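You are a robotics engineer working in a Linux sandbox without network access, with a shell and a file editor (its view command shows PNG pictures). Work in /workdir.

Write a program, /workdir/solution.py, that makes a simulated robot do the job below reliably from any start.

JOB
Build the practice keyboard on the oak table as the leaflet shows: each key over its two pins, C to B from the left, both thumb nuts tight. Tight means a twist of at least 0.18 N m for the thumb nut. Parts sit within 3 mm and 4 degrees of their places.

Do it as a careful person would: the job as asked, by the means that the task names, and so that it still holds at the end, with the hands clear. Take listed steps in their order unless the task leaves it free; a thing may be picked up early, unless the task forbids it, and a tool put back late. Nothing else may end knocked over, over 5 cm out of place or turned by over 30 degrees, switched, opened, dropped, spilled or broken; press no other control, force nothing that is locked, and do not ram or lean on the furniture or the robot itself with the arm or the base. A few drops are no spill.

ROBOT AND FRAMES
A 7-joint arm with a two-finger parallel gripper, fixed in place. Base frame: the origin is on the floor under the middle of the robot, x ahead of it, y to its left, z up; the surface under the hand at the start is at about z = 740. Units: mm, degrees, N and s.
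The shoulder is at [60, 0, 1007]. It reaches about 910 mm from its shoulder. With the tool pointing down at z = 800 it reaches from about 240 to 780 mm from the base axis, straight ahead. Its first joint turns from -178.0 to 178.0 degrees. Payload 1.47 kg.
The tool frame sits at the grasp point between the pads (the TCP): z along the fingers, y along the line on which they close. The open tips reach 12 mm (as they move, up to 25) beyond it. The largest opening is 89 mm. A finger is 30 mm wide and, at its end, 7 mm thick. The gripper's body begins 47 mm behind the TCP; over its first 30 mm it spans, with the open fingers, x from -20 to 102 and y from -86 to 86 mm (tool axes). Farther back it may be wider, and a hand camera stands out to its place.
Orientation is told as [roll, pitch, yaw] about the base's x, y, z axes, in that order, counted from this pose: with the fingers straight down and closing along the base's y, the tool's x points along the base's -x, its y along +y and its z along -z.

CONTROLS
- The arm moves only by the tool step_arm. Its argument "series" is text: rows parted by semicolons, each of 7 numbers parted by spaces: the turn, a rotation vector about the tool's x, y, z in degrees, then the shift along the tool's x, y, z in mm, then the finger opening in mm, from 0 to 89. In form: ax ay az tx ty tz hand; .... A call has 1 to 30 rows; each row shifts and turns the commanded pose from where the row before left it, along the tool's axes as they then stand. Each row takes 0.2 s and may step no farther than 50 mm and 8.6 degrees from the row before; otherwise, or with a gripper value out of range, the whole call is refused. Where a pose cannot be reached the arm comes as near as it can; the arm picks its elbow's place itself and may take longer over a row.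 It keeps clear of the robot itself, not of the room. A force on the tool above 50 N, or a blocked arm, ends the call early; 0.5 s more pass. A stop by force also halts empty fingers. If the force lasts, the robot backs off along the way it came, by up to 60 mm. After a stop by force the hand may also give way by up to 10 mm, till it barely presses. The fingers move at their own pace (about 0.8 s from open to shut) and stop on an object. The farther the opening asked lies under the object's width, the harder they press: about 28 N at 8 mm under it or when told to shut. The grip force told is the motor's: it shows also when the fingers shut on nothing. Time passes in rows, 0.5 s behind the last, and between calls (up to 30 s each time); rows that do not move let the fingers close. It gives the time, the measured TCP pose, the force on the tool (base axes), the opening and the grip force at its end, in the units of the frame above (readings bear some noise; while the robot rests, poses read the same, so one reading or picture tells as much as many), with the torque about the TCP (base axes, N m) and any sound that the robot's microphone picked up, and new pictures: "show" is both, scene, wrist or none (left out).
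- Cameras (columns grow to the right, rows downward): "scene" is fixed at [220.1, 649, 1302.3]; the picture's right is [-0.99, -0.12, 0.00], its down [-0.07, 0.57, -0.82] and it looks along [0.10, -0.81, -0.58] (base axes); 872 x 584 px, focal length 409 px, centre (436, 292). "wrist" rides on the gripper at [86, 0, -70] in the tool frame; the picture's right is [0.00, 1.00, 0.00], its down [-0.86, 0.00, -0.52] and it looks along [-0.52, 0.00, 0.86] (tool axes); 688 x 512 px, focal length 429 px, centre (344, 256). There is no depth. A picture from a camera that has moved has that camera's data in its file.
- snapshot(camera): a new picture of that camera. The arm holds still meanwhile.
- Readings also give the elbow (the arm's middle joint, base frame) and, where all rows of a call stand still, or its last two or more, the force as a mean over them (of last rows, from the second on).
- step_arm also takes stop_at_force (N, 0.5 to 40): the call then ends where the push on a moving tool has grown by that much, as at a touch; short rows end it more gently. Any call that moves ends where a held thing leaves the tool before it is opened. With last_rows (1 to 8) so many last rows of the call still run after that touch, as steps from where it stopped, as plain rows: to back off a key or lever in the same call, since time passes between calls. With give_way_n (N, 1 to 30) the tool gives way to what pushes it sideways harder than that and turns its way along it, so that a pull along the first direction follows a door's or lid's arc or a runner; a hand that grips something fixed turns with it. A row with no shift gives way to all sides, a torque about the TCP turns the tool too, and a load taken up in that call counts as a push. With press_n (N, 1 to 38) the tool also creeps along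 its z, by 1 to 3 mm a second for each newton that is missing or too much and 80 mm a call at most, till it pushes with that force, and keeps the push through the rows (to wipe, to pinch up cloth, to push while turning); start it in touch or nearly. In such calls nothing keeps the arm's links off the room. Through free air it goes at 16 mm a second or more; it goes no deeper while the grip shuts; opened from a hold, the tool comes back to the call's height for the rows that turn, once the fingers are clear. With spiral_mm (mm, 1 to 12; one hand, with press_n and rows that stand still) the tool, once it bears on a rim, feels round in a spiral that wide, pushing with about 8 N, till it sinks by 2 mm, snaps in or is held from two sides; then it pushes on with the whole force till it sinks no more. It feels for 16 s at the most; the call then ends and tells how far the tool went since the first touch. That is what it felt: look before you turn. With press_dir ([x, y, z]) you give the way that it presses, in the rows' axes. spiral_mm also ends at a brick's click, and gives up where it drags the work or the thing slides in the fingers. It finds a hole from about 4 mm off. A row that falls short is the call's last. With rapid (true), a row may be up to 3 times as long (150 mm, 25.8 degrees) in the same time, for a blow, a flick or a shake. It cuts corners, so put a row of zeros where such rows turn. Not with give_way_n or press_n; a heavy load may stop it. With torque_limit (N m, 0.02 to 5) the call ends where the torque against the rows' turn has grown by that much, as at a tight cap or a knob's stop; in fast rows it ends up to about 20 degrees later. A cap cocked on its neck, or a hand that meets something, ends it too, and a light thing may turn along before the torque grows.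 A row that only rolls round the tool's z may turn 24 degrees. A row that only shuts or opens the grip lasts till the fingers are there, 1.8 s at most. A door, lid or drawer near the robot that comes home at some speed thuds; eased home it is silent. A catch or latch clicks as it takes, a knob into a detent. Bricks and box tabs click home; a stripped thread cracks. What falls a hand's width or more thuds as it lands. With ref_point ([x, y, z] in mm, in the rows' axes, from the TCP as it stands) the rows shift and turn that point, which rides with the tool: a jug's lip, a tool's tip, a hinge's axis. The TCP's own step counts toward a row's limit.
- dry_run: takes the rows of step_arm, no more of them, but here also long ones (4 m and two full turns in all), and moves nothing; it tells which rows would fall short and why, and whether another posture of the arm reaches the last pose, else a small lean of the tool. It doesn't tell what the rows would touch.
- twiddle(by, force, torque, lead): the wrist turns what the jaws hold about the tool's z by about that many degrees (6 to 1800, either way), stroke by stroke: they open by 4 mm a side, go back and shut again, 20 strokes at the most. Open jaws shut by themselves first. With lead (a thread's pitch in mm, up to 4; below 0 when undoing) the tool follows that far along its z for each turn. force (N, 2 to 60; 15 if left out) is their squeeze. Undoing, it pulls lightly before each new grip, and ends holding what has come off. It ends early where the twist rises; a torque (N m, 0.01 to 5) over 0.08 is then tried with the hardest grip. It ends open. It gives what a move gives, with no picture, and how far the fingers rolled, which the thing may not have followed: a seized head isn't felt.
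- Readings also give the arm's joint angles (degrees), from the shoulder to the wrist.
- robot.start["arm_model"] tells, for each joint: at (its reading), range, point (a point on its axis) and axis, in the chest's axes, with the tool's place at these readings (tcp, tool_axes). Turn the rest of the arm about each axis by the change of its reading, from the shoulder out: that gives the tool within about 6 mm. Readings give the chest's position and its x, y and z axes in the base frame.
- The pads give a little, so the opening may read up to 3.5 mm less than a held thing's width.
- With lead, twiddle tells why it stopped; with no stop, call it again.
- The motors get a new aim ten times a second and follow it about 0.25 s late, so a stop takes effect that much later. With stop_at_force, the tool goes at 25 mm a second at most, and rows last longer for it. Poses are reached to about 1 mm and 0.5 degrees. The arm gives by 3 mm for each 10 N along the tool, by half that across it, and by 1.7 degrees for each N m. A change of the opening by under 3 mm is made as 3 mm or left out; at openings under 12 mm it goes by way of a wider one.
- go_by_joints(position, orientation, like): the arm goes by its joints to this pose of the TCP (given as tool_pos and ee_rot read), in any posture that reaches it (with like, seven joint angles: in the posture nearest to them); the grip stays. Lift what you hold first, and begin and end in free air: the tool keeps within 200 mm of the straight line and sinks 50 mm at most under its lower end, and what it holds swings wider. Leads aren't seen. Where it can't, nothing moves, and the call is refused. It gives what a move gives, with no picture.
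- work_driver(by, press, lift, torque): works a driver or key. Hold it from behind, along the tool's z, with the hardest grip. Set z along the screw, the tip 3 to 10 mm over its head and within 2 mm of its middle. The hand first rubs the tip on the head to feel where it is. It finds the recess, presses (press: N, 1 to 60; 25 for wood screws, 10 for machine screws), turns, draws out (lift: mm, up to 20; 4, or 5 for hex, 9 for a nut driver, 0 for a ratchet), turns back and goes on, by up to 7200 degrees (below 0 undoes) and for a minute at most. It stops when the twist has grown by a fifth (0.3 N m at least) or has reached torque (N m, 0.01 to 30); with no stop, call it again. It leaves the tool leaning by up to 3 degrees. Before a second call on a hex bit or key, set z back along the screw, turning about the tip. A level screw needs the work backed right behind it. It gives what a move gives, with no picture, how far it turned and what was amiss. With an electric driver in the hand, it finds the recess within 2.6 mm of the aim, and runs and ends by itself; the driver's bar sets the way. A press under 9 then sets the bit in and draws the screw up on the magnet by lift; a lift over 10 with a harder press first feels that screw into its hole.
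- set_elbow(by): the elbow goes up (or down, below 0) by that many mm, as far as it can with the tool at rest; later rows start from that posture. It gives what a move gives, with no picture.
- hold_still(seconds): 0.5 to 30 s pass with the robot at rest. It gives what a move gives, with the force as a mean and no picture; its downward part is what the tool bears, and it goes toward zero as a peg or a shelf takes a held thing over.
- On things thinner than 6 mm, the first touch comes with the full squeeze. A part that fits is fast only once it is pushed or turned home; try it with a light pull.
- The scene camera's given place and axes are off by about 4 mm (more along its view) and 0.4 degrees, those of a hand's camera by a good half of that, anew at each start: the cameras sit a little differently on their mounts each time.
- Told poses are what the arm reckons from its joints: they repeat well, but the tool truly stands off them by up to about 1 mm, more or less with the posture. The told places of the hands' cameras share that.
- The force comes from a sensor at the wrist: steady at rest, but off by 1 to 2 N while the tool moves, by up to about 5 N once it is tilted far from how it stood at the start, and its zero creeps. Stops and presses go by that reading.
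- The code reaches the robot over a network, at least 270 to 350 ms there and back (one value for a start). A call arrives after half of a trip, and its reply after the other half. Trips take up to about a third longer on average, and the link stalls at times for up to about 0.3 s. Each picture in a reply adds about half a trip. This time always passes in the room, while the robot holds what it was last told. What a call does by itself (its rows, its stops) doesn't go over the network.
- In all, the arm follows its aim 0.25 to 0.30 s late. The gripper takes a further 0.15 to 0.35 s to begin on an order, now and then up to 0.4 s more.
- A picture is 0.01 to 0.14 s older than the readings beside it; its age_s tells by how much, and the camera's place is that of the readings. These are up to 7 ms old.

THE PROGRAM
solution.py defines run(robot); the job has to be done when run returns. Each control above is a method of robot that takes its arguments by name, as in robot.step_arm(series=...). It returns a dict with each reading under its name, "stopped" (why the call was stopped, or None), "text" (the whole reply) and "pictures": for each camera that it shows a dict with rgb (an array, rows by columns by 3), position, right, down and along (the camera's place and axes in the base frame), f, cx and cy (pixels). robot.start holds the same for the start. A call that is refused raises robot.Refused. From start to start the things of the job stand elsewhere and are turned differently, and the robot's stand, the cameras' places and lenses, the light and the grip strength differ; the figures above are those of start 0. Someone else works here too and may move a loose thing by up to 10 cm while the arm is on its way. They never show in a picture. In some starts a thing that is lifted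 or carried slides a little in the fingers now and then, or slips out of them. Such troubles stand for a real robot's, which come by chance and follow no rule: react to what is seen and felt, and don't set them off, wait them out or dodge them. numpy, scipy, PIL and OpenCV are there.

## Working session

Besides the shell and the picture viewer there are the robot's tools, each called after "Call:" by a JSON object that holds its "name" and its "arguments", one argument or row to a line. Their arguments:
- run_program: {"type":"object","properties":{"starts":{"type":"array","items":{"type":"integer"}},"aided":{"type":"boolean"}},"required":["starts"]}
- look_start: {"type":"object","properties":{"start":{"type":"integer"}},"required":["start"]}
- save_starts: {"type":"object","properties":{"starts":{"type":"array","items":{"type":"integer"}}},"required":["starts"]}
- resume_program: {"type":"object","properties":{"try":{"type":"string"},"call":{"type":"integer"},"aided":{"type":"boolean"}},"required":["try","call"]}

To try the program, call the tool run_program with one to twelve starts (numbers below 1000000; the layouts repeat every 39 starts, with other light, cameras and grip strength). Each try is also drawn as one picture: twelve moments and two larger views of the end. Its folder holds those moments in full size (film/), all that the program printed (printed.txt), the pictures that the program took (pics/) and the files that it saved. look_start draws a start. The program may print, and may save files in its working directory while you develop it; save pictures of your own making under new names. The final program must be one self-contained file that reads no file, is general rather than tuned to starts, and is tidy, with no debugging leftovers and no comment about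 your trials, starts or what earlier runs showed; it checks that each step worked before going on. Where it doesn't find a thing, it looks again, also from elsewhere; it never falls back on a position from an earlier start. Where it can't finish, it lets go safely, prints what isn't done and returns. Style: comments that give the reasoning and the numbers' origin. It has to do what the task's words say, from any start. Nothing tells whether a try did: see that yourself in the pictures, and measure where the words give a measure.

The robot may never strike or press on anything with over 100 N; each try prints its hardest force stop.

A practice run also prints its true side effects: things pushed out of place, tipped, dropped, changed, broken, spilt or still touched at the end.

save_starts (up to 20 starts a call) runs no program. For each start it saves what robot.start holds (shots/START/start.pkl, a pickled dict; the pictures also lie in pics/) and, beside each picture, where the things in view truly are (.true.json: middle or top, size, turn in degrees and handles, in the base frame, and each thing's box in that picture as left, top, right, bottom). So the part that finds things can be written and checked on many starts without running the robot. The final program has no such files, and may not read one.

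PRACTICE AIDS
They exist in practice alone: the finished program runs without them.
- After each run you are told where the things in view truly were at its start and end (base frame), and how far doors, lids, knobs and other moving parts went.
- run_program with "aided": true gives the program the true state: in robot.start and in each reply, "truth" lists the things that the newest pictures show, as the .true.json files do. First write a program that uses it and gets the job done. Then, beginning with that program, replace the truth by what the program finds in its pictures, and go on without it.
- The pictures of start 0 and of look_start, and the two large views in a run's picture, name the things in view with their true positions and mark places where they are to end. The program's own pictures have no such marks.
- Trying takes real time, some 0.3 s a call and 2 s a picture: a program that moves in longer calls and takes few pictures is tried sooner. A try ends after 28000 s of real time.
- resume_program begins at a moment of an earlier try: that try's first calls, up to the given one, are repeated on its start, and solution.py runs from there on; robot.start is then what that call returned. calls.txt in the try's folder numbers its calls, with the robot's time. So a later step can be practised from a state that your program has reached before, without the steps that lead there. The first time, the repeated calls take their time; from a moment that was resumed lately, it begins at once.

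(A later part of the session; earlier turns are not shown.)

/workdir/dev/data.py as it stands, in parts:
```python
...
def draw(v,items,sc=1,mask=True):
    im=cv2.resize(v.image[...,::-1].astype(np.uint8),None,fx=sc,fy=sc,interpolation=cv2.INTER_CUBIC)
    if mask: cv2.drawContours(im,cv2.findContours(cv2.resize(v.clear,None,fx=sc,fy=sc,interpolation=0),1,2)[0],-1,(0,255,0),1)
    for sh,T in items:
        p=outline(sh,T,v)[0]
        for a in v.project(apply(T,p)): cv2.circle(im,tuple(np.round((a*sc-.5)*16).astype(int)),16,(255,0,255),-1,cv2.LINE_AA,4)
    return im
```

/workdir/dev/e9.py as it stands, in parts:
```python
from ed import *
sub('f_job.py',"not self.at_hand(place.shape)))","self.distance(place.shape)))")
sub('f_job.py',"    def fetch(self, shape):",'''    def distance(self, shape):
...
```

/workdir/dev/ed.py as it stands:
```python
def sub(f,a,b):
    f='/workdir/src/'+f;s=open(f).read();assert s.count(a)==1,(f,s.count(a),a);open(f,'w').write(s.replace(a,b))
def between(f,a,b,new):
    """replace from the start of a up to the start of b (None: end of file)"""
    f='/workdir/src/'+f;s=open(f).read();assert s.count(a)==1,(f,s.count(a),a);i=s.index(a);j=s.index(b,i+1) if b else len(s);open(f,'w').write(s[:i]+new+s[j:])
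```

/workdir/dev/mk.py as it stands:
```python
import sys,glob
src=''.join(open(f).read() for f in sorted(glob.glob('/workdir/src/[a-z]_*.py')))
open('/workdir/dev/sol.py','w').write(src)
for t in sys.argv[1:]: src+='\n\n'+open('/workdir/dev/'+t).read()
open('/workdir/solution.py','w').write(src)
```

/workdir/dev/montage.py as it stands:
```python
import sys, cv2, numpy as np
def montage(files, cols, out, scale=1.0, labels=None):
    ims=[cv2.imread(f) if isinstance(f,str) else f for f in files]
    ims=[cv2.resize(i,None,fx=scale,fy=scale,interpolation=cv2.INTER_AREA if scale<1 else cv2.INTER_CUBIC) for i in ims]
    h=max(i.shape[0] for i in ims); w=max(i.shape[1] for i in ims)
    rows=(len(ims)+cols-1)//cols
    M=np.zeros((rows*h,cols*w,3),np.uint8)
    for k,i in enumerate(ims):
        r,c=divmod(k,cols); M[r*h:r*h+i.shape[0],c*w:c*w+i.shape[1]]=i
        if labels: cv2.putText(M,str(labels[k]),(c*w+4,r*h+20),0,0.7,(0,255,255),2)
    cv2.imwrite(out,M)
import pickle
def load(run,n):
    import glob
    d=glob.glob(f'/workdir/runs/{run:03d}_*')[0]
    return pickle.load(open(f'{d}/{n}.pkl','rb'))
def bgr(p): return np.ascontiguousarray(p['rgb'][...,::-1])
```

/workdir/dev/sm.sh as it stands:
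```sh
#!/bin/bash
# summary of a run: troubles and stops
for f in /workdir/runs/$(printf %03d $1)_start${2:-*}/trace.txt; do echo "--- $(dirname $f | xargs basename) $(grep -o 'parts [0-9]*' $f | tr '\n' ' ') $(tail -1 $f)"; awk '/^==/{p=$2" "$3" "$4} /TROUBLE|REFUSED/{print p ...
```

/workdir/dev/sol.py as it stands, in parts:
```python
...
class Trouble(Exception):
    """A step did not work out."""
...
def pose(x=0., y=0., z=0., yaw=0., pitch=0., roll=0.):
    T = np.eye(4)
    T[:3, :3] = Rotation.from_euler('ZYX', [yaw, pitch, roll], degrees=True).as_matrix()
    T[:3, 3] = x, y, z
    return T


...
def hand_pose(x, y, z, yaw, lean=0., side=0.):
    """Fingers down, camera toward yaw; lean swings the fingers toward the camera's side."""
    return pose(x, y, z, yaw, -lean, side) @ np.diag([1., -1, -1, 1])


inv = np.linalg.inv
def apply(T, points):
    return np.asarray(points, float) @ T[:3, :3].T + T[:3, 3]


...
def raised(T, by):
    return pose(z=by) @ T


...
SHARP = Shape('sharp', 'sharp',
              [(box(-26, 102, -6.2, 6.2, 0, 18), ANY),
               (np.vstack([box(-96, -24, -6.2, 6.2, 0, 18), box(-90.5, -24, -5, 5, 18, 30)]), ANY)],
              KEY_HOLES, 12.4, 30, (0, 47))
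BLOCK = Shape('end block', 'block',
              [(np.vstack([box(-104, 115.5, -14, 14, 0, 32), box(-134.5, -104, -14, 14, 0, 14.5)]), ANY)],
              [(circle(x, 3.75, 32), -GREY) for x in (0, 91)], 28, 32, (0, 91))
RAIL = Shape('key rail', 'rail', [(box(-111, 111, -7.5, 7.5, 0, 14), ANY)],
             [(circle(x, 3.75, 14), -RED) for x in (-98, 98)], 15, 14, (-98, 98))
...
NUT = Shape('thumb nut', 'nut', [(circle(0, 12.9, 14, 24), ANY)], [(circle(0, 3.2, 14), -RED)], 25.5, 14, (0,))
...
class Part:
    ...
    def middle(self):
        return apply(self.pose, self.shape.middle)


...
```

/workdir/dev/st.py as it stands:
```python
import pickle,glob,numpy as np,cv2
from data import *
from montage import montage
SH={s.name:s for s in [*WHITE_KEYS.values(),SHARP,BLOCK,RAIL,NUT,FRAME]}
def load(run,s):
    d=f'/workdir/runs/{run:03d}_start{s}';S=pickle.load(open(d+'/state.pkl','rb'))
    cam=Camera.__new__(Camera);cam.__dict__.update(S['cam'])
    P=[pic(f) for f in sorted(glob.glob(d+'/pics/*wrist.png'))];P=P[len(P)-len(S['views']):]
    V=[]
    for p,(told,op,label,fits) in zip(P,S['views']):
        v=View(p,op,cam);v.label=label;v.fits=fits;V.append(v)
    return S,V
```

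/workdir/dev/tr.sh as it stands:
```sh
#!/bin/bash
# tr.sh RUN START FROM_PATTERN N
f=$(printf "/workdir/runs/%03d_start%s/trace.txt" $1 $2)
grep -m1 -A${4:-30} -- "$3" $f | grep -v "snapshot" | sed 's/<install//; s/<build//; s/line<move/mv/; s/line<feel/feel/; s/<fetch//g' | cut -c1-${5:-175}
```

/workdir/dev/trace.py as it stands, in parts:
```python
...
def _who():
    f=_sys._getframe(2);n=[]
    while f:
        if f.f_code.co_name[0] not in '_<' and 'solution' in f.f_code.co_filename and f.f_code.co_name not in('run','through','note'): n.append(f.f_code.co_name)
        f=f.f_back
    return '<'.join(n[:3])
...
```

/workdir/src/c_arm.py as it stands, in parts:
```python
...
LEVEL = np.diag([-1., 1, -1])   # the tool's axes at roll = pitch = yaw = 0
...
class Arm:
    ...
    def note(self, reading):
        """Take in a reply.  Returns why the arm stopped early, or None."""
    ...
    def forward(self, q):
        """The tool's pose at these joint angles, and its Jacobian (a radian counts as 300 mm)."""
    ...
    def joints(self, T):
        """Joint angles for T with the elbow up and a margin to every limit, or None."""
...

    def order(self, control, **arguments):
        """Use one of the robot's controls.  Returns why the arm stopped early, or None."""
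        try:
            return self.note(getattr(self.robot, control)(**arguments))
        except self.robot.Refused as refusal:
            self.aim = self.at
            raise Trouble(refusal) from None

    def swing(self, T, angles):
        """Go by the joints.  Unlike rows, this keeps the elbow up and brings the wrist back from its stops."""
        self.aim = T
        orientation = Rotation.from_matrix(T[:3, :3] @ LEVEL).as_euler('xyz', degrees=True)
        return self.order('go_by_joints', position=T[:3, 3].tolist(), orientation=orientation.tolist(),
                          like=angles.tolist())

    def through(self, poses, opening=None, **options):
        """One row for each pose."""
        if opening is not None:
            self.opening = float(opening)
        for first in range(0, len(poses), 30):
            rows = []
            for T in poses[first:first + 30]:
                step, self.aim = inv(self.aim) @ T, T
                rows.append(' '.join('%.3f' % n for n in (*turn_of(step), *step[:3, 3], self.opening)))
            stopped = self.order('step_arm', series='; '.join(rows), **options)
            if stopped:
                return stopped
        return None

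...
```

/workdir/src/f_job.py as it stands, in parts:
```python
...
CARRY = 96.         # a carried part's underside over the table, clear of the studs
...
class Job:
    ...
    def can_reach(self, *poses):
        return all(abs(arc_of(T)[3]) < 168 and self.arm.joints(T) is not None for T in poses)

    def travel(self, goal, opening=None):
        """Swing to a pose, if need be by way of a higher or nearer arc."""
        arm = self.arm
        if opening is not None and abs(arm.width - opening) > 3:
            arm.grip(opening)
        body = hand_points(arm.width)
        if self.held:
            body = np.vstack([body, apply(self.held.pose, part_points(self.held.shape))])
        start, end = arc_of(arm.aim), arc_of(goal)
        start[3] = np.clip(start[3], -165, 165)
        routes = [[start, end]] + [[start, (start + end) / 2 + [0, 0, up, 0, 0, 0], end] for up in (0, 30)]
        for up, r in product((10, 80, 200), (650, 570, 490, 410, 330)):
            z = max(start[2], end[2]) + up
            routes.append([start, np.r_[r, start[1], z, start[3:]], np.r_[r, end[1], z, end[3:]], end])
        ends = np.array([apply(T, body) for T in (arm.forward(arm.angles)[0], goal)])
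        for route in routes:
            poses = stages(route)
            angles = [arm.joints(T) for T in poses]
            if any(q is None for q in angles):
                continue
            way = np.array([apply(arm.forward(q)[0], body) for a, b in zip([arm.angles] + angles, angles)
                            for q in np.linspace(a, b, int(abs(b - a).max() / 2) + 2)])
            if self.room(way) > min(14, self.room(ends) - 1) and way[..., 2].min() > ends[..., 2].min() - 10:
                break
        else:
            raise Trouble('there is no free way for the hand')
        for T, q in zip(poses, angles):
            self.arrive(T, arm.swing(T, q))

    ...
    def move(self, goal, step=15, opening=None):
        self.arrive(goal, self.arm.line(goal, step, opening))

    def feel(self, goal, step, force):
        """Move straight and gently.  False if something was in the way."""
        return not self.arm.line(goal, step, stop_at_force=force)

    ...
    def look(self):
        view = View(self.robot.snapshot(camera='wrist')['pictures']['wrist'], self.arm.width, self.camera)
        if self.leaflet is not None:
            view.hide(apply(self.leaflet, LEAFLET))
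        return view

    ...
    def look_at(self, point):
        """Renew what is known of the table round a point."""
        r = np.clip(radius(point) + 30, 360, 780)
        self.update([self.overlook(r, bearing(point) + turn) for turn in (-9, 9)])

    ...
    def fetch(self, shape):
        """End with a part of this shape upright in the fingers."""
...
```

```bash
cd /workdir/dev; ./sm.sh 20 | cut -c1-200; for s in 45 5 13 16; do tail -n 6 ../runs/020_start$s/trace.txt | grep -v snapshot | cut -c1-200; done; grep -c go_by ../runs/020_start8/trace.txt; grep -A12 "== G key" ../runs/020_start8/trace.txt | cut -c1-170
```

```text
--- 020_start10 parts 17 parts 3 parts 0 parts 0 parts 0 parts 0 parts 0 parts 0 parts 2  cpu 13.534358166
G key at: #124 order<line<move stopped in row 3: the held thing left the tool; the commanded pose is now the measured one
G key at:    !! TROUBLE stopped in row 3: the held thing left the tool; the commanded pose is now the measured one arrive<move<lift
G key at: !! stopped stopped in row 3: the held thing left the tool; the commanded pose is now the measured one arrive<move<lift
left end block: #329 order<line<feel stopped in row 14: the force on the tool changed by as much as was asked; the commanded pose now lies on the r
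right end block: #353 order<line<feel stopped in row 13: the force on the tool changed by as much as was asked; the commanded pose now lies on the r
key rail at: #363 order<line<move stopped in row 3: the held thing left the tool; the commanded pose is now the measured one
key rail at:    !! TROUBLE stopped in row 3: the held thing left the tool; the commanded pose is now the measured one arrive<move<lift
key rail at: !! stopped stopped in row 3: the held thing left the tool; the commanded pose is now the measured one arrive<move<lift
key rail at: #379 go_by_joints order<swing<travel REFUSED it found no way there; nothing moved
key rail at:    !! TROUBLE it found no way there; nothing moved order<swing<travel
key rail at: #395 go_by_joints order<swing<travel REFUSED it found no way there; nothing moved
key rail at:    !! TROUBLE it found no way there; nothing moved order<swing<travel
key rail at: #400 go_by_joints order<swing<travel REFUSED it found no way there; nothing moved
key rail at:    !! TROUBLE it found no way there; nothing moved order<swing<travel
key rail at:    !! TROUBLE no key rail lies ready fetch
key rail at: #424 go_by_joints order<swing<travel REFUSED it found no way there; nothing moved
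key rail at:    !! TROUBLE it found no way there; nothing moved order<swing<travel
key rail at: #447 go_by_joints order<swing<travel REFUSED it found no way there; nothing moved
key rail at:    !! TROUBLE it found no way there; nothing moved order<swing<travel
key rail at: #470 go_by_joints order<swing<travel REFUSED it found no way there; nothing moved
key rail at:    !! TROUBLE it found no way there; nothing moved order<swing<travel
key rail at:    !! TROUBLE no key rail lies ready fetch
key rail at:    !! TROUBLE no key rail lies ready fetch
key rail at: #497 go_by_joints order<swing<travel REFUSED it found no way there; nothing moved
key rail at:    !! TROUBLE it found no way there; nothing moved order<swing<travel
key rail at: #500 go_by_joints order<swing<travel REFUSED it found no way there; nothing moved
key rail at:    !! TROUBLE it found no way there; nothing moved order<swing<travel
key rail at: #503 go_by_joints order<swing<travel REFUSED it found no way there; nothing moved
key rail at:    !! TROUBLE it found no way there; nothing moved order<swing<travel
key rail at:    !! TROUBLE no key rail lies ready fetch
key rail at: #506 go_by_joints order<swing<travel REFUSED it found no way there; nothing moved
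key rail at:    !! TROUBLE it found no way there; nothing moved order<swing<travel
key rail at: #509 go_by_joints order<swing<travel REFUSED it found no way there; nothing moved
key rail at:    !! TROUBLE it found no way there; nothing moved order<swing<travel
key rail at: #512 go_by_joints order<swing<travel REFUSED it found no way there; nothing moved
key rail at:    !! TROUBLE it found no way there; nothing moved order<swing<travel
key rail at:    !! TROUBLE no key rail lies ready fetch

--- 020_start13  cpu 0.454835621
: #13 go_by_joints order<swing<travel REFUSED it found no way there; nothing moved
:    !! TROUBLE it found no way there; nothing moved order<swing<travel

--- 020_start15 parts 17 parts 3 parts 1 parts 1 parts 1 parts 4  cpu 9.689291601
G key at: #104 order<line<move stopped in row 3: the held thing left the tool; the commanded pose is now the measured one
G key at:    !! TROUBLE stopped in row 3: the held thing left the tool; the commanded pose is now the measured one arrive<move<lift
G key at: !! stopped stopped in row 3: the held thing left the tool; the commanded pose is now the measured one arrive<move<lift
B key at: #163 order<line<move stopped in row 3: the held thing left the tool; the commanded pose is now the measured one
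B key at:    !! TROUBLE stopped in row 3: the held thing left the tool; the commanded pose is now the measured one arrive<move<lift
B key at: !! stopped stopped in row 3: the held thing left the tool; the commanded pose is now the measured one arrive<move<lift
D key at: #202 order<line<feel stopped in row 3: the force on the tool changed by as much as was asked; the commanded pose now lies on the ro
D key at:    !! TROUBLE the D key is not in the fingers take<fetch
A sharp at: #342 order<line<move stopped in row 4: the held thing left the tool; the commanded pose is now the measured one
A sharp at:    !! TROUBLE stopped in row 4: the held thing left the tool; the commanded pose is now the measured one arrive<move<lift
A sharp at: !! stopped stopped in row 4: the held thing left the tool; the commanded pose is now the measured one arrive<move<lift
left end block: #388 order<line<feel stopped in row 6: the force on the tool changed by as much as was asked; the commanded pose now lies on the ro
left end block: #389 order<spiral<lower stopped in row 2: it sank and bears again, or is held from two sides; the commanded pose is now the measured o
left end block: #394 order<line<feel stopped in row 13: the force on the tool changed by as much as was asked; the commanded pose now lies on the r
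right end block: #418 order<line<feel stopped in row 13: the force on the tool changed by as much as was asked; the commanded pose now lies on the r
key rail at: #442 order<line<feel stopped in row 13: the force on the tool changed by as much as was asked; the commanded pose now lies on the r
left thumb nut: #460 order<line<feel stopped in row 7: the force on the tool changed by as much as was asked; the commanded pose now lies on the ro
left thumb nut: #461 order<line<feel stopped in row 4: the force on the tool changed by as much as was asked; the commanded pose now lies on the ro
left thumb nut: #472 order<line<feel stopped in row 13: the force on the tool changed by as much as was asked; the commanded pose now lies on the r
right thumb nut: #490 order<line<feel stopped in row 6: the force on the tool changed by as much as was asked; the commanded pose now lies on the ro
right thumb nut: #491 order<spiral<lower stopped in row 2: it sank and bears again, or is held from two sides; the commanded pose is now the measured o
right thumb nut: #492 order<line<feel stopped in row 4: the force on the tool changed by as much as was asked; the commanded pose now lies on the ro
right thumb nut: #503 order<line<feel stopped in row 13: the force on the tool changed by as much as was asked; the commanded pose now lies on the r

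--- 020_start16  cpu 0.480460015
: #19 go_by_joints order<swing<travel REFUSED it found no way there; nothing moved
:    !! TROUBLE it found no way there; nothing moved order<swing<travel

--- 020_start2 parts 17  cpu 7.60770361
left end block: #309 order<line<feel stopped in row 5: the force on the tool changed by as much as was asked; the commanded pose now lies on the ro
left end block: #310 order<spiral<lower stopped in row 2: it sank and bears again, or is held from two sides; the commanded pose is now the measured o
left end block: #315 order<line<feel stopped in row 13: the force on the tool changed by as much as was asked; the commanded pose now lies on the r
right end block: #334 order<line<feel stopped in row 6: the force on the tool changed by as much as was asked; the commanded pose now lies on the ro
right end block: #335 order<spiral<lower stopped in row 2: it sank and bears again, or is held from two sides; the commanded pose is now the measured o
right end block: #340 order<line<feel stopped in row 14: the force on the tool changed by as much as was asked; the commanded pose now lies on the r
key rail at: #364 order<line<feel stopped in row 14: the force on the tool changed by as much as was asked; the commanded pose now lies on the r
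left thumb nut: #382 order<line<feel stopped in row 7: the force on the tool changed by as much as was asked; the commanded pose now lies on the ro
left thumb nut: #383 order<line<feel stopped in row 4: the force on the tool changed by as much as was asked; the commanded pose now lies on the ro
left thumb nut: #394 order<line<feel stopped in row 13: the force on the tool changed by as much as was asked; the commanded pose now lies on the r
right thumb nut: #412 order<line<feel stopped in row 7: the force on the tool changed by as much as was asked; the commanded pose now lies on the ro
right thumb nut: #413 order<line<feel stopped in row 4: the force on the tool changed by as much as was asked; the commanded pose now lies on the ro
right thumb nut: #424 order<line<feel stopped in row 13: the force on the tool changed by as much as was asked; the commanded pose now lies on the r

--- 020_start45 parts 16  cpu 4.136125252
: #37 go_by_joints order<swing<travel REFUSED it found no way there; nothing moved
:    !! TROUBLE it found no way there; nothing moved order<swing<travel

--- 020_start5  cpu 0.499827561
: #17 go_by_joints order<swing<travel REFUSED it found no way there; nothing moved
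:    !! TROUBLE it found no way there; nothing moved order<swing<travel

--- 020_start53 parts 17 parts 1 parts 5 parts 3  cpu 9.134996595
D key at: #170 order<line<feel stopped in row 3: the force on the tool changed by as much as was asked; the commanded pose now lies on the ro
A sharp at: #293 order<line<feel stopped in row 10: the force on the tool changed by as much as was asked; the commanded pose now lies on the r
A sharp at:    !! TROUBLE the fingers met something at the sharp take<fetch
left end block: #339 order<line<feel stopped in row 6: the force on the tool changed by as much as was asked; the commanded pose now lies on the ro
left end block: #340 order<spiral<lower stopped in row 2: it sank and bears again, or is held from two sides; the commanded pose is now the measured o
left end block: #341 order<spiral<lower stopped in row 2: it sank and bears again, or is held from two sides; the commanded pose is now the measured o
left end block: #342 order<spiral<lower stopped in row 2: it sank and bears again, or is held from two sides; the commanded pose is now the measured o
left end block: #350 order<line<feel stopped in row 6: the force on the tool changed by as much as was asked; the commanded pose now lies on the ro
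left end block: #351 order<spiral<lower stopped in row 2: it sank and bears again, or is held from two sides; the commanded pose is now the measured o
left end block: #356 order<line<feel stopped in row 13: the force on the tool changed by as much as was asked; the commanded pose now lies on the r
right end block: #368 order<line<feel stopped in row 4: the force on the tool changed by as much as was asked; the commanded pose now lies on the ro
right end block: #392 order<line<feel stopped in row 6: the force on the tool changed by as much as was asked; the commanded pose now lies on the ro
right end block: #393 order<spiral<lower stopped in row 2: it sank and bears again, or is held from two sides; the commanded pose is now the measured o
right end block: #398 order<line<feel stopped in row 13: the force on the tool changed by as much as was asked; the commanded pose now lies on the r
key rail at: #422 order<line<feel stopped in row 13: the force on the tool changed by as much as was asked; the commanded pose now lies on the r
left thumb nut: #440 order<line<feel stopped in row 3: the force on the tool changed by as much as was asked; the commanded pose now lies on the ro
left thumb nut: #441 order<spiral<lower stopped in row 2: it sank and bears again, or is held from two sides; the commanded pose is now the measured o
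left thumb nut: #442 order<line<feel stopped in row 4: the force on the tool changed by as much as was asked; the commanded pose now lies on the ro
left thumb nut: #453 order<line<feel stopped in row 11: the force on the tool changed by as much as was asked; the commanded pose now lies on the r
right thumb nut: #471 order<line<feel stopped in row 7: the force on the tool changed by as much as was asked; the commanded pose now lies on the ro
right thumb nut: #472 order<line<feel stopped in row 4: the force on the tool changed by as much as was asked; the commanded pose now lies on the ro
right thumb nut: #483 order<line<feel stopped in row 12: the force on the tool changed by as much as was asked; the commanded pose now lies on the r

--- 020_start72 parts 17 parts 1 parts 5 parts 3 parts 1 parts 3 parts 2 parts 1  cpu 14.43342684
G sharp at: #274 order<line<move stopped in row 1: the held thing left the tool; the commanded pose is now the measured one
G sharp at:    !! TROUBLE stopped in row 1: the held thing left the tool; the commanded pose is now the measured one arrive<move<lift
G sharp at: !! stopped stopped in row 1: the held thing left the tool; the commanded pose is now the measured one arrive<move<lift
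G sharp at: #287 order<line<feel stopped in row 13: the force on the tool changed by as much as was asked; the commanded pose now lies on the r
left end block: #342 order<line<feel stopped in row 6: the force on the tool changed by as much as was asked; the commanded pose now lies on the ro
left end block: #343 order<spiral<lower stopped in row 2: it sank and bears again, or is held from two sides; the commanded pose is now the measured o
left end block: #348 order<line<feel stopped in row 14: the force on the tool changed by as much as was asked; the commanded pose now lies on the r
right end block: #362 go_by_joints order<swing<travel REFUSED it found no way there; nothing moved
right end block:    !! TROUBLE it found no way there; nothing moved order<swing<travel
right end block: #366 order<line<feel stopped in row 14: the force on the tool changed by as much as was asked; the commanded pose now lies on the r
right end block:    !! TROUBLE the arm has fallen short arrive<move<put_down
right end block: #392 order<line<feel stopped in row 6: the force on the tool changed by as much as was asked; the commanded pose now lies on the ro
right end block: #393 order<spiral<lower stopped in row 2: it sank and bears again, or is held from two sides; the commanded pose is now the measured o
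right end block: #398 order<line<feel stopped in row 13: the force on the tool changed by as much as was asked; the commanded pose now lies on the r
key rail at:    !! TROUBLE no key rail lies ready fetch
key rail at: #442 order<line<feel stopped in row 6: the force on the tool changed by as much as was asked; the commanded pose now lies on the ro
key rail at: #443 order<spiral<lower stopped in row 2: it sank and bears again, or is held from two sides; the commanded pose is now the measured o
key rail at: #448 order<line<feel stopped in row 13: the force on the tool changed by as much as was asked; the commanded pose now lies on the r
left thumb nut:    !! TROUBLE the held thing left the tool; the commanded pose is now the measured one arrive<travel
left thumb nut: #483 order<line<feel stopped in row 7: the force on the tool changed by as much as was asked; the commanded pose now lies on the ro
left thumb nut: #484 order<line<feel stopped in row 5: the force on the tool changed by as much as was asked; the commanded pose now lies on the ro
left thumb nut: #495 order<line<feel stopped in row 13: the force on the tool changed by as much as was asked; the commanded pose now lies on the r
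right thumb nut: #532 order<line<feel stopped in row 4: the force on the tool changed by as much as was asked; the commanded pose now lies on the ro
right thumb nut: #543 order<line<feel stopped in row 13: the force on the tool changed by as much as was asked; the commanded pose now lies on the r

--- 020_start8 parts 17  cpu 7.398135009
left end block: #309 order<line<feel stopped in row 7: the force on the tool changed by as much as was asked; the commanded pose now lies on the ro
left end block: #310 order<spiral<lower stopped in row 2: it sank and bears again, or is held from two sides; the commanded pose is now the measured o
left end block: #315 order<line<feel stopped in row 13: the force on the tool changed by as much as was asked; the commanded pose now lies on the r
right end block: #334 order<line<feel stopped in row 7: the force on the tool changed by as much as was asked; the commanded pose now lies on the ro
right end block: #335 order<spiral<lower stopped in row 2: it sank and bears again, or is held from two sides; the commanded pose is now the measured o
right end block: #340 order<line<feel stopped in row 12: the force on the tool changed by as much as was asked; the commanded pose now lies on the r
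key rail at: #364 order<line<feel stopped in row 13: the force on the tool changed by as much as was asked; the commanded pose now lies on the r
left thumb nut: #382 order<line<feel stopped in row 7: the force on the tool changed by as much as was asked; the commanded pose now lies on the ro
left thumb nut: #383 order<line<feel stopped in row 4: the force on the tool changed by as much as was asked; the commanded pose now lies on the ro
left thumb nut: #394 order<line<feel stopped in row 13: the force on the tool changed by as much as was asked; the commanded pose now lies on the r
right thumb nut: #414 order<line<feel stopped in row 3: the force on the tool changed by as much as was asked; the commanded pose now lies on the ro
right thumb nut: #425 order<line<feel stopped in row 12: the force on the tool changed by as much as was asked; the commanded pose now lies on the r

#35 t52 go_by_joints order<swing<travel (-90.09 625.37 320.15 | 55.51 -47.80 -0.00) F 0.0 -0.1 -1.0 M 0.1 0.04 0.02 w 88.8 0.1 q 99 30 1 82 -1 19 0
#37 go_by_joints order<swing<travel REFUSED it found no way there; nothing moved
   !! TROUBLE it found no way there; nothing moved order<swing<travel
cpu 4.136125252
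#15 t22 go_by_joints order<swing<travel (-123.10 7.81 266.90 | -3.34 -21.90 -0.10) F 0.1 0.8 0.5 M -0.08 0.03 -0.04 w 89.0 0.0 q -3 -45 0 155 0 48 0
#17 go_by_joints order<swing<travel REFUSED it found no way there; nothing moved
   !! TROUBLE it found no way there; nothing moved order<swing<travel
cpu 0.499827561
#11 t16 go_by_joints order<swing<travel (-143.40 417.88 326.40 | 54.06 -30.90 -0.40) F 0.4 0.4 -0.1 M -0.05 0.04 0.04 w 88.7 0.0 q 96 12 3 97 -1 39 1
#13 go_by_joints order<swing<travel REFUSED it found no way there; nothing moved
   !! TROUBLE it found no way there; nothing moved order<swing<travel
cpu 0.454835621
#17 t25 go_by_joints order<swing<travel (-146.46 -186.73 266.40 | -20.33 -22.20 0.00) F 0.3 -0.1 0.0 M 0.03 0.05 0.0 w 88.8 0.1 q -20 -46 0 155 0 48 0
#19 go_by_joints order<swing<travel REFUSED it found no way there; nothing moved
   !! TROUBLE it found no way there; nothing moved order<swing<travel
cpu 0.480460015
48
== G key at call 116
#117 t196  order<grip<travel (-25.87 4.87 134.72 | -0.19 -0.50 0.00) F -0.1 -0.1 0.0 M 0.02 -0.02 0.0 w 49.6 0.0 q 45 12 2 117 0 49 2
#118 t199 go_by_joints order<swing<travel (-139.11 286.64 129.42 | 90.71 0.20 -0.20) F 0.0 0.0 0.0 M 0.0 -0.01 -0.01 w 49.6 0.1 q 79 11 3 120 -1 48 -52
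#119 snapshot look<take<fetch view 26
   fit G key take<fetch<install (-138.94 312.35 0.82 | 90.51 -0.00 -0.00) moved [ 0.04  0.14 -0.  ] [-0.   -0.   -0.08] [[102, 102], [63, 61], [14, 14], [20, 20]]
#120 t201  order<line<move (-138.61 286.00 83.22 | 90.61 0.20 -0.10) F -0.1 0.0 0.2 M 0.0 -0.03 0.0 w 19.5 0.2 q 78 15 3 122 -1 41 -51
#121 t202  order<line<move (-138.05 286.43 70.12 | 90.61 0.20 -0.10) F -0.2 0.0 0.1 M 0.01 -0.03 0.0 w 19.5 0.1 q 78 17 3 122 -2 39 -51
#122 t206  order<line<feel (-138.54 285.93 32.92 | 90.61 0.20 -0.10) F -0.1 0.2 0.3 M -0.02 -0.02 0.0 w 19.5 0.0 q 78 22 4 123 -3 34 -50
#123 t208  order<grip<take (-138.61 285.86 32.92 | 90.61 0.20 -0.10) F 0.0 0.0 0.2 M 0.0 -0.02 -0.01 w 12.0 28.1 q 78 22 4 123 -3 34 -50
#124 t209  order<line<move (-139.25 286.64 73.72 | 90.61 0.20 -0.10) F -0.1 -0.2 -0.6 M 0.01 -0.03 0.0 w 12.0 27.7 q 77 17 4 122 -2 40 -51
#125 t211  order<line<move (-138.54 286.07 129.42 | 90.61 0.20 -0.10) F 0.1 -0.1 -0.4 M 0.0 -0.02 -0.01 w 12.0 27.7 q 76 11 5 120 -1 48 -51
#126 t213 go_by_joints order<swing<travel (-26.15 -22.57 129.52 | -11.89 0.10 0.10) F -0.2 0.1 -0.6 M -0.03 -0.03 0.0 w 12.0 27.5 q 43 13 0 117 0 49 10
#127 t214  order<line<move (-26.15 -22.00 129.42 | -11.79 0.10 0.10) F -0.1 0.1 -0.5 M -0.03 0.0 0.0 w 12.0 28.2 q 43 13 0 117 0 49 10
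```

```bash
cd /workdir/dev; cat > sm.py <<'E'
import re,sys,glob
run=int(sys.argv[1])
for f in sorted(glob.glob(f'/workdir/runs/{run:03d}_start{sys.argv[2] if sys.argv[2:] else "*"}/trace.txt')):
    out=[];p='';last=None;L=open(f).read().split('\n')
    def add(x):
        global last
        if p!=last: out.append(f'| {p}:');last=p
        out.append(x)
    for l in L:
        if l.startswith('=='): p=re.sub(r' key| end block| thumb','',l[3:].split(' at call')[0]).replace(' sharp','#')
        elif 'TROUBLE' in l:
            m=l.split('TROUBLE ')[1].strip();m=re.sub(r'stopped in row \d+: |; the commanded.*measured one|order<|arrive<|<install|<build|<fetch|the ','',m);add('!'+m[:60]+'!')
        elif l.startswith('   parts'): add('p'+l.split()[1])
        elif '<spiral' in l: add('s')
        elif 'stopped' in l and 'feel<lower' in l and 'nut' not in p and 'key rail'!=p and p not in('left','right'): add('x')
        elif 'stopped' in l and 'force on the tool changed' not in l and 'twiddle' not in l and 'left the tool' not in l: add(l.split()[0]+l[l.index('stopped'):][:70])
    print(f.split('/')[-2],*out,L[-2][:9])
E
sed -i "s/f.f_code.co_name not in('run','through','note')/f.f_code.co_name not in('run','through','note','order','line','arrive','swing')/" trace.py
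python - <<'E'
import re,glob,numpy as np
rows=[]
for f in sorted(glob.glob('/workdir/runs/020_start*/trace.txt')):
    pq=None
    for l in open(f):
        m=re.match(r'#(\d+) t(\d+) (\S*) .*? q ((?:-?\d+ ?){7})',l)
        if m:
            q=np.array(m[4].split(),float);t=int(m[2])
            if m[3]=='go_by_joints' and pq is not None: rows.append((f.split('/')[-2],m[1],t-pt,abs(q-pq).max(),pq,q))
            pq,pt=q,t
        elif 'REFUSED' in l: print(f.split('/')[-2],l.split()[0],'refused from',pq)
d=np.array([(r[2],r[3]) for r in rows]);print(np.polyfit(d[:,1],d[:,0],1),len(d))
for r in rows:
    if r[2]>3.5+r[3]/45: print(*r)
E
grep -A200 "== left thumb" ../runs/020_start8/trace.txt | grep twiddle | cut -c1-260
```

```text
020_start10 #379 refused from [99. 30.  1. 82. -2. 19.  1.]
020_start10 #395 refused from [99. 30.  1. 82. -1. 19.  0.]
020_start10 #400 refused from [91. 30.  0. 82.  0. 19.  0.]
020_start10 #424 refused from [  5. -59.   0. 161.   0.  55.   0.]
020_start10 #447 refused from [  5. -59.   0. 161.   0.  55.   0.]
020_start10 #470 refused from [  5. -59.   0. 161.   0.  56.   0.]
020_start10 #497 refused from [-11. -46.   0. 155.   0.  48.   0.]
020_start10 #500 refused from [-11. -46.   0. 155.   0.  48.   0.]
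020_start10 #503 refused from [-11. -46.   0. 155.   0.  48.   0.]
020_start10 #506 refused from [-11. -46.   0. 155.   0.  48.   0.]
020_start10 #509 refused from [-11. -46.   0. 155.   0.  48.   0.]
020_start10 #512 refused from [-11. -46.   0. 155.   0.  48.   0.]
020_start13 #13 refused from [96. 12.  3. 97. -1. 39.  1.]
020_start16 #19 refused from [-20. -46.   0. 155.   0.  48.   0.]
020_start45 #37 refused from [99. 30.  1. 82. -1. 19.  0.]
020_start5 #17 refused from [ -3. -45.   0. 155.   0.  48.   0.]
020_start72 #362 refused from [  5. -56.  -1. 156.  40.  56. -68.]
[0.01410603 1.85435752] 428
020_start45 29 6 31.0 [ 43.  18.  -2. 111.   0.  50.  -4.] [16. 30.  0. 82.  0. 19.  0.]
#386 t733 twiddle order<tighten<install (-14.36 97.71 95.72 | -165.09 0.20 0.10) F -0.1 -0.1 0.3 M 0.02 -0.01 0.0 w 38.4 0.0 q 63 20 -7 114 3 45 174 fingers rolled: 1080.0 strokes: 7
#388 t796 twiddle order<tighten<install (-14.29 98.35 92.72 | -145.19 0.80 0.90) F -0.2 0.1 0.4 M -0.01 -0.02 0.01 w 38.4 0.0 q 59 19 -1 115 0 43 157 fingers rolled: 880.0 strokes: 6
#390 t832 twiddle order<tighten<install (-14.36 97.99 92.92 | 45.71 -0.50 -0.20) F -0.1 -0.2 0.2 M 0.04 -0.01 0.0 w 38.4 0.1 q 30 22 28 114 -14 46 -23 fingers rolled: 206.0 strokes: 4 stopped: the twist at the wrist rose to the torque asked for
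#417 t941 twiddle order<tighten<install (-14.97 -98.09 96.52 | 160.31 0.00 -0.70) F -0.1 -0.2 0.3 M 0.04 -0.03 0.0 w 38.9 0.0 q 72 24 -39 114 21 48 175 fingers rolled: 1090.0 strokes: 7
#419 t1004 twiddle order<tighten<install (-14.27 -97.80 94.32 | 159.51 0.40 0.20) F -0.4 -0.2 0.3 M 0.04 -0.06 0.0 w 38.9 0.0 q 74 25 -41 114 22 47 175 fingers rolled: 900.0 strokes: 6
#421 t1057 twiddle order<tighten<install (-14.90 -98.16 94.32 | -176.29 0.00 -0.00) F -0.4 -0.2 0.3 M 0.03 -0.06 -0.01 w 39.7 0.0 q 83 30 -52 113 31 51 145 fingers rolled: 380.0 strokes: 6 stopped: the twist at the wrist rose to the torque asked for
```

```bash
cd /workdir/dev; ./tr.sh 20 10 "== key rail" 22 150; python - <<'E'
from st import *
S,V=load(20,10)
idx=[i for i,v in enumerate(V) if v.label=='take'][-1]
print(idx,len(V))
montage([draw(V[i],[],1,False) for i in (idx,idx+1,idx+2)],3,'/workdir/view/a.png',.8)
E
```

```text
== key rail at call 355
#356 t615  order<grip<travel (22.60 -98.46 126.56 | -0.17 0.30 -0.10) F 0.1 0.1 -0.2 M -0.04 0.03 0.0 w 49.5 0.1 q 32 22 3 104 -2 53 -7
#357 t617 go_by_joints order<swing<travel (-215.75 25.32 128.16 | 89.43 0.10 -0.30) F 0.3 0.2 -0.3 M -0.04 0.07 0.0 w 49.5 0.1 q 51 -22 0 156 0 45 -82
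   fit key rail take (-215.40 6.26 0.16 | 89.08 0.00 -0.00) moved [ 0.59 -0.41 -0.  ] [-0.   -0.   -0.09] [[147, 147], [24, 24], [24, 13]]
#359 t620  order<mv (-214.90 26.45 82.06 | 89.23 0.10 -0.10) F 0.3 0.1 -0.2 M -0.03 0.05 0.0 w 21.6 0.1 q 51 -14 0 159 0 35 -82
#360 t621  order<mv (-214.90 26.73 68.26 | 89.23 0.10 -0.20) F 0.0 -0.1 -0.5 M -0.01 0.01 0.01 w 21.6 0.0 q 51 -11 0 159 0 31 -82
#361 t624  order<feel (-214.62 25.89 32.26 | 89.23 0.10 -0.20) F 0.2 -0.2 -0.4 M 0.02 0.03 0.0 w 21.6 0.1 q 51 -3 1 160 0 23 -82
#362 t626  order<grip<take (-214.76 25.89 32.16 | 89.23 0.00 -0.20) F 0.1 -0.1 0.0 M 0.04 0.08 0.0 w 14.7 28.6 q 51 -3 1 160 0 23 -82
#363 t628  order<mv (-215.04 26.03 71.66 | 89.23 0.00 -0.20) F 0.4 0.2 -0.4 M -0.03 0.07 -0.01 w 0.0 23.0 q 50 -12 1 159 0 32 -82 stopped in row 3: th
   !! TROUBLE stopped in row 3: the held thing left the tool; the commanded pose is now the measured one arrive<move<lift
#364 t630  order<grip<let_go (-214.97 25.96 71.66 | 89.23 0.10 -0.20) F 0.5 0.1 -0.4 M -0.02 0.08 0.0 w 8.1 0.1 q 50 -12 1 159 0 32 -82
#365 t632  order<line<rise (-215.04 26.17 126.16 | 89.23 0.00 -0.30) F 0.0 -0.1 -0.6 M 0.0 0.01 -0.01 w 8.1 0.0 q 50 -21 1 156 0 45 -82
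#366 t634  order<grip<travel (-215.26 26.24 125.86 | 89.33 0.00 -0.20) F 0.0 -0.2 -0.5 M 0.01 0.02 0.0 w 88.8 0.1 q 50 -21 1 156 0 45 -82
#367 t637 go_by_joints order<swing<travel (-220.82 -22.91 264.56 | -1.97 -21.90 0.20) F 0.1 0.2 -0.3 M -0.04 0.03 0.0 w 88.8 0.1 q 42 -54 0 159 0 52 0
#369 t639 go_by_joints order<swing<travel (-232.25 72.48 264.26 | 15.93 -21.90 -0.20) F 0.2 0.1 -0.1 M 0.0 0.02 0.02 w 88.8 0.0 q 59 -54 1 159 1 52 0
   parts 0
#371 t642 go_by_joints order<swing<travel (152.34 -383.29 320.36 | -28.47 -47.70 0.00) F 0.1 -0.2 -0.2 M -0.01 0.01 0.05 w 88.8 0.1 q 16 30 0 82 1 19 
#373 t645 go_by_joints order<swing<travel (247.28 -20.43 321.36 | -0.67 -47.70 -0.00) F -0.2 0.8 -0.5 M -0.07 -0.06 -0.06 w 88.8 0.1 q 44 30 0 81 0 19
57 112
```

View /workdir/view/a.png

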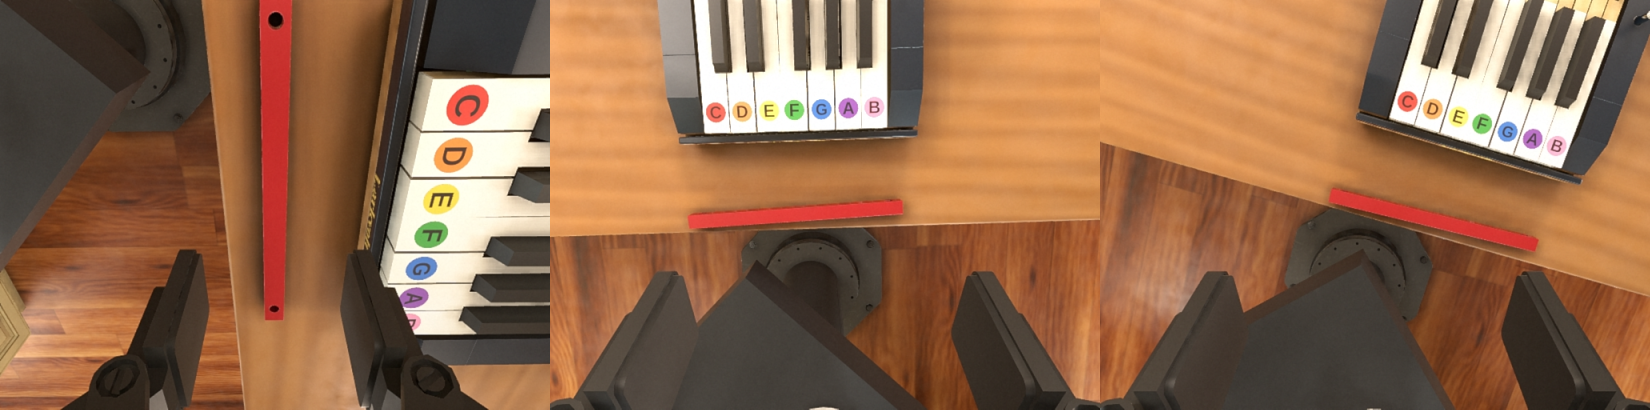

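```bash
cd /workdir/dev; cat > /tmp/e.py <<'E'
from ed import *
between('c_arm.py','    def order(self','    def through(self','''    def order(self, control, **arguments):
        """Use one of the robot's controls.  Returns why the arm stopped early, or None."""
        try:
            return self.note(getattr(self.robot, control)(**arguments))
        except self.robot.Refused as refusal:
            self.aim = self.at
            raise Trouble(refusal) from None

    def path(self, start, end):
        """The tool's poses while the joints go evenly from one set of angles to another."""
        return [self.forward(q)[0] for q in np.linspace(start, end, int(abs(end - start).sum() / 3) + 2)[1:]]

    def swing(self, T, angles):
        """Go by the joints.  Unlike rows, this keeps the elbow up and brings the wrist back from its stops."""
        self.aim = T
        orientation = Rotation.from_matrix(T[:3, :3] @ LEVEL).as_euler('xyz', degrees=True)
        try:
            return self.order('go_by_joints', position=T[:3, 3].tolist(), orientation=orientation.tolist(),
                              like=angles.tolist())
        except Trouble:   # the elbow would come near the stand's mast; with rows the arm steers it round
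            return self.through(self.path(self.angles, angles) + [T])

''')
sub('f_job.py',"""            way = np.array([apply(arm.forward(q)[0], body) for a, b in zip([arm.angles] + angles, angles)
                            for q in np.linspace(a, b, int(abs(b - a).max() / 2) + 2)])
""","""            way = np.array([apply(T, body) for a, b in zip([arm.angles] + angles, angles) for T in arm.path(a, b)])
""")
E
PYTHONPATH=. python /tmp/e.py; grep "^==" ../runs/020_start8/trace.txt | tr '\n' ' '
cat > x3.py <<'E'
def _build(self):
    arm=self.arm
    F=self.frame
    for k,shape in enumerate([self.todo[0][0].shape,SHARP,BLOCK,RAIL,NUT]):
        self.fetch(shape)
        place=F@pose(-170+k*62,330,0,90)@pose(-shape.middle[0])
        T=place@inv(self.held.pose)
        self.travel(raised(T,CARRY))
        w=shape.width/2
        P=lambda a,up:raised(place@pose(0,w,0,roll=-a)@pose(0,-w,0),up)@inv(self.held.pose)
        b=62 if shape is NUT else 52
        self.travel(P(b,CARRY))
        self.move(P(b,25));self.feel(P(b,5),2,3)
        arm.through([arm.aim@pose(z=-6*i) for i in (0,0,1,2,3,4)],arm.width+6)
        self.held=None;self.move(raised(arm.aim,100))
    for x,y,yaw in ((-170,330,90),(-100,300,0),(50,300,180),(-40,400,-90),(-40,330,90),(60,330,90)):
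        T=F@hand_pose(x,y,200,yaw,10)
        if self.can_reach(T): self.travel(T,89);self.look()
    self.look_at(apply(F,[-50,330,0]))
Job.build=_build
E
```

```text
== C key at call 28 == D key at call 50 == E key at call 72 == F key at call 94 == G key at call 116 == A key at call 138 == B key at call 160 == C sharp at call 182 == D sharp at call 204 == F sharp at call 226 == G sharp at call 248 == A sharp at call 270 == left end block at call 292 == right end block at call 317 == key rail at call 342 == left thumb nut at call 366 == right thumb nut at call 396 
```

```bash
cd /workdir/dev; python res.py 20 8 160 x3.py
```

```text
(no output)
```

Call:
{"name": "resume_program", "arguments": {
  "try": "020_start8",
  "call": 160
}}

```text
start 8: the program ran to its end; ended at 512 s after 107 calls; force stops 0; side effects: none; picture: runs/021_start8/film.png
truly, at the start (base frame, mm): red dot key middle [177.0, 566.0, 749.0], turned 49.0 degrees; orange dot key middle [293.0, 668.0, 749.0], turned 42.0 degrees; yellow dot key middle [88.0, 445.0, 749.0], turned 46.0 degrees; green dot key middle [245.0, 588.0, 749.0], turned 44.0 degrees; blue dot key middle [124.0, 491.0, 749.0], turned 46.0 degrees; purple dot key middle [275.0, 622.0, 749.0], turned 45.0 degrees; pink dot key middle [163.0, 509.0, 749.0], turned 45.0 degrees; sharp key middle [488.0, 43.0, 755.0], turned 42.0 degrees; sharp key middle [489.0, 95.0, 755.0], turned -138.0 degrees; sharp key middle [533.0, 111.0, 755.0], turned -135.0 degrees; sharp key middle [547.0, 151.0, 755.0], turned -136.0 degrees; sharp key middle [563.0, 187.0, 755.0], turned -137.0 degrees; end block middle [634.0, 193.0, 756.0], turned -137.0 degrees; end block middle [691.0, 253.0, 756.0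], turned -144.0 degrees; key rail middle [305.0, 206.0, 747.0], turned -49.0 degrees; thumb nut middle [595.0, -43.0, 747.0], turned 138.0 degrees
truly, at the end (base frame, mm): red dot key middle [359.0, 416.0, 778.0], turned -45.0 degrees; orange dot key middle [376.0, 400.0, 778.0], turned -45.0 degrees; yellow dot key middle [392.0, 383.0, 778.0], turned -45.0 degrees; green dot key middle [409.0, 367.0, 778.0], turned -45.0 degrees; blue dot key middle [425.0, 350.0, 778.0], turned -45.0 degrees; purple dot key middle [442.0, 333.0, 778.0], turned -45.0 degrees; pink dot key middle [59.0, 483.0, 747.0], turned 133.0 degrees; sharp key middle [126.0, 545.0, 746.0], turned -82.0 degrees; sharp key middle [489.0, 95.0, 755.0], turned -138.0 degrees; sharp key middle [533.0, 111.0, 755.0], turned -135.0 degrees; sharp key middle [547.0, 151.0, 755.0], turned -136.0 degrees; sharp key middle [563.0, 187.0, 755.0], turned -137.0 degrees; end block middle [142.0, 567.0, 756.0], turned 47.0 degrees; end block middle [691.0, 253.0, 756.0], turned -144.0 degrees; key rail middle [201.0, 626.0, 747.0], turned -45.0 degrees; thumb nut middle [246.0, 669.0, 747.0], turned -90.0 degrees
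```

```bash
cd /workdir/dev; python sm.py 21; python - <<'E'
from st import *
S,V=load(21,8)
montage([draw(v,[],1,False) for v in V[5:]],3,'/workdir/view/a.png',.95)
print(len(V))
E
```

```text
021_start8 | : !it found no way there; nothing moved travel! p3 cpu 2.116
12
```

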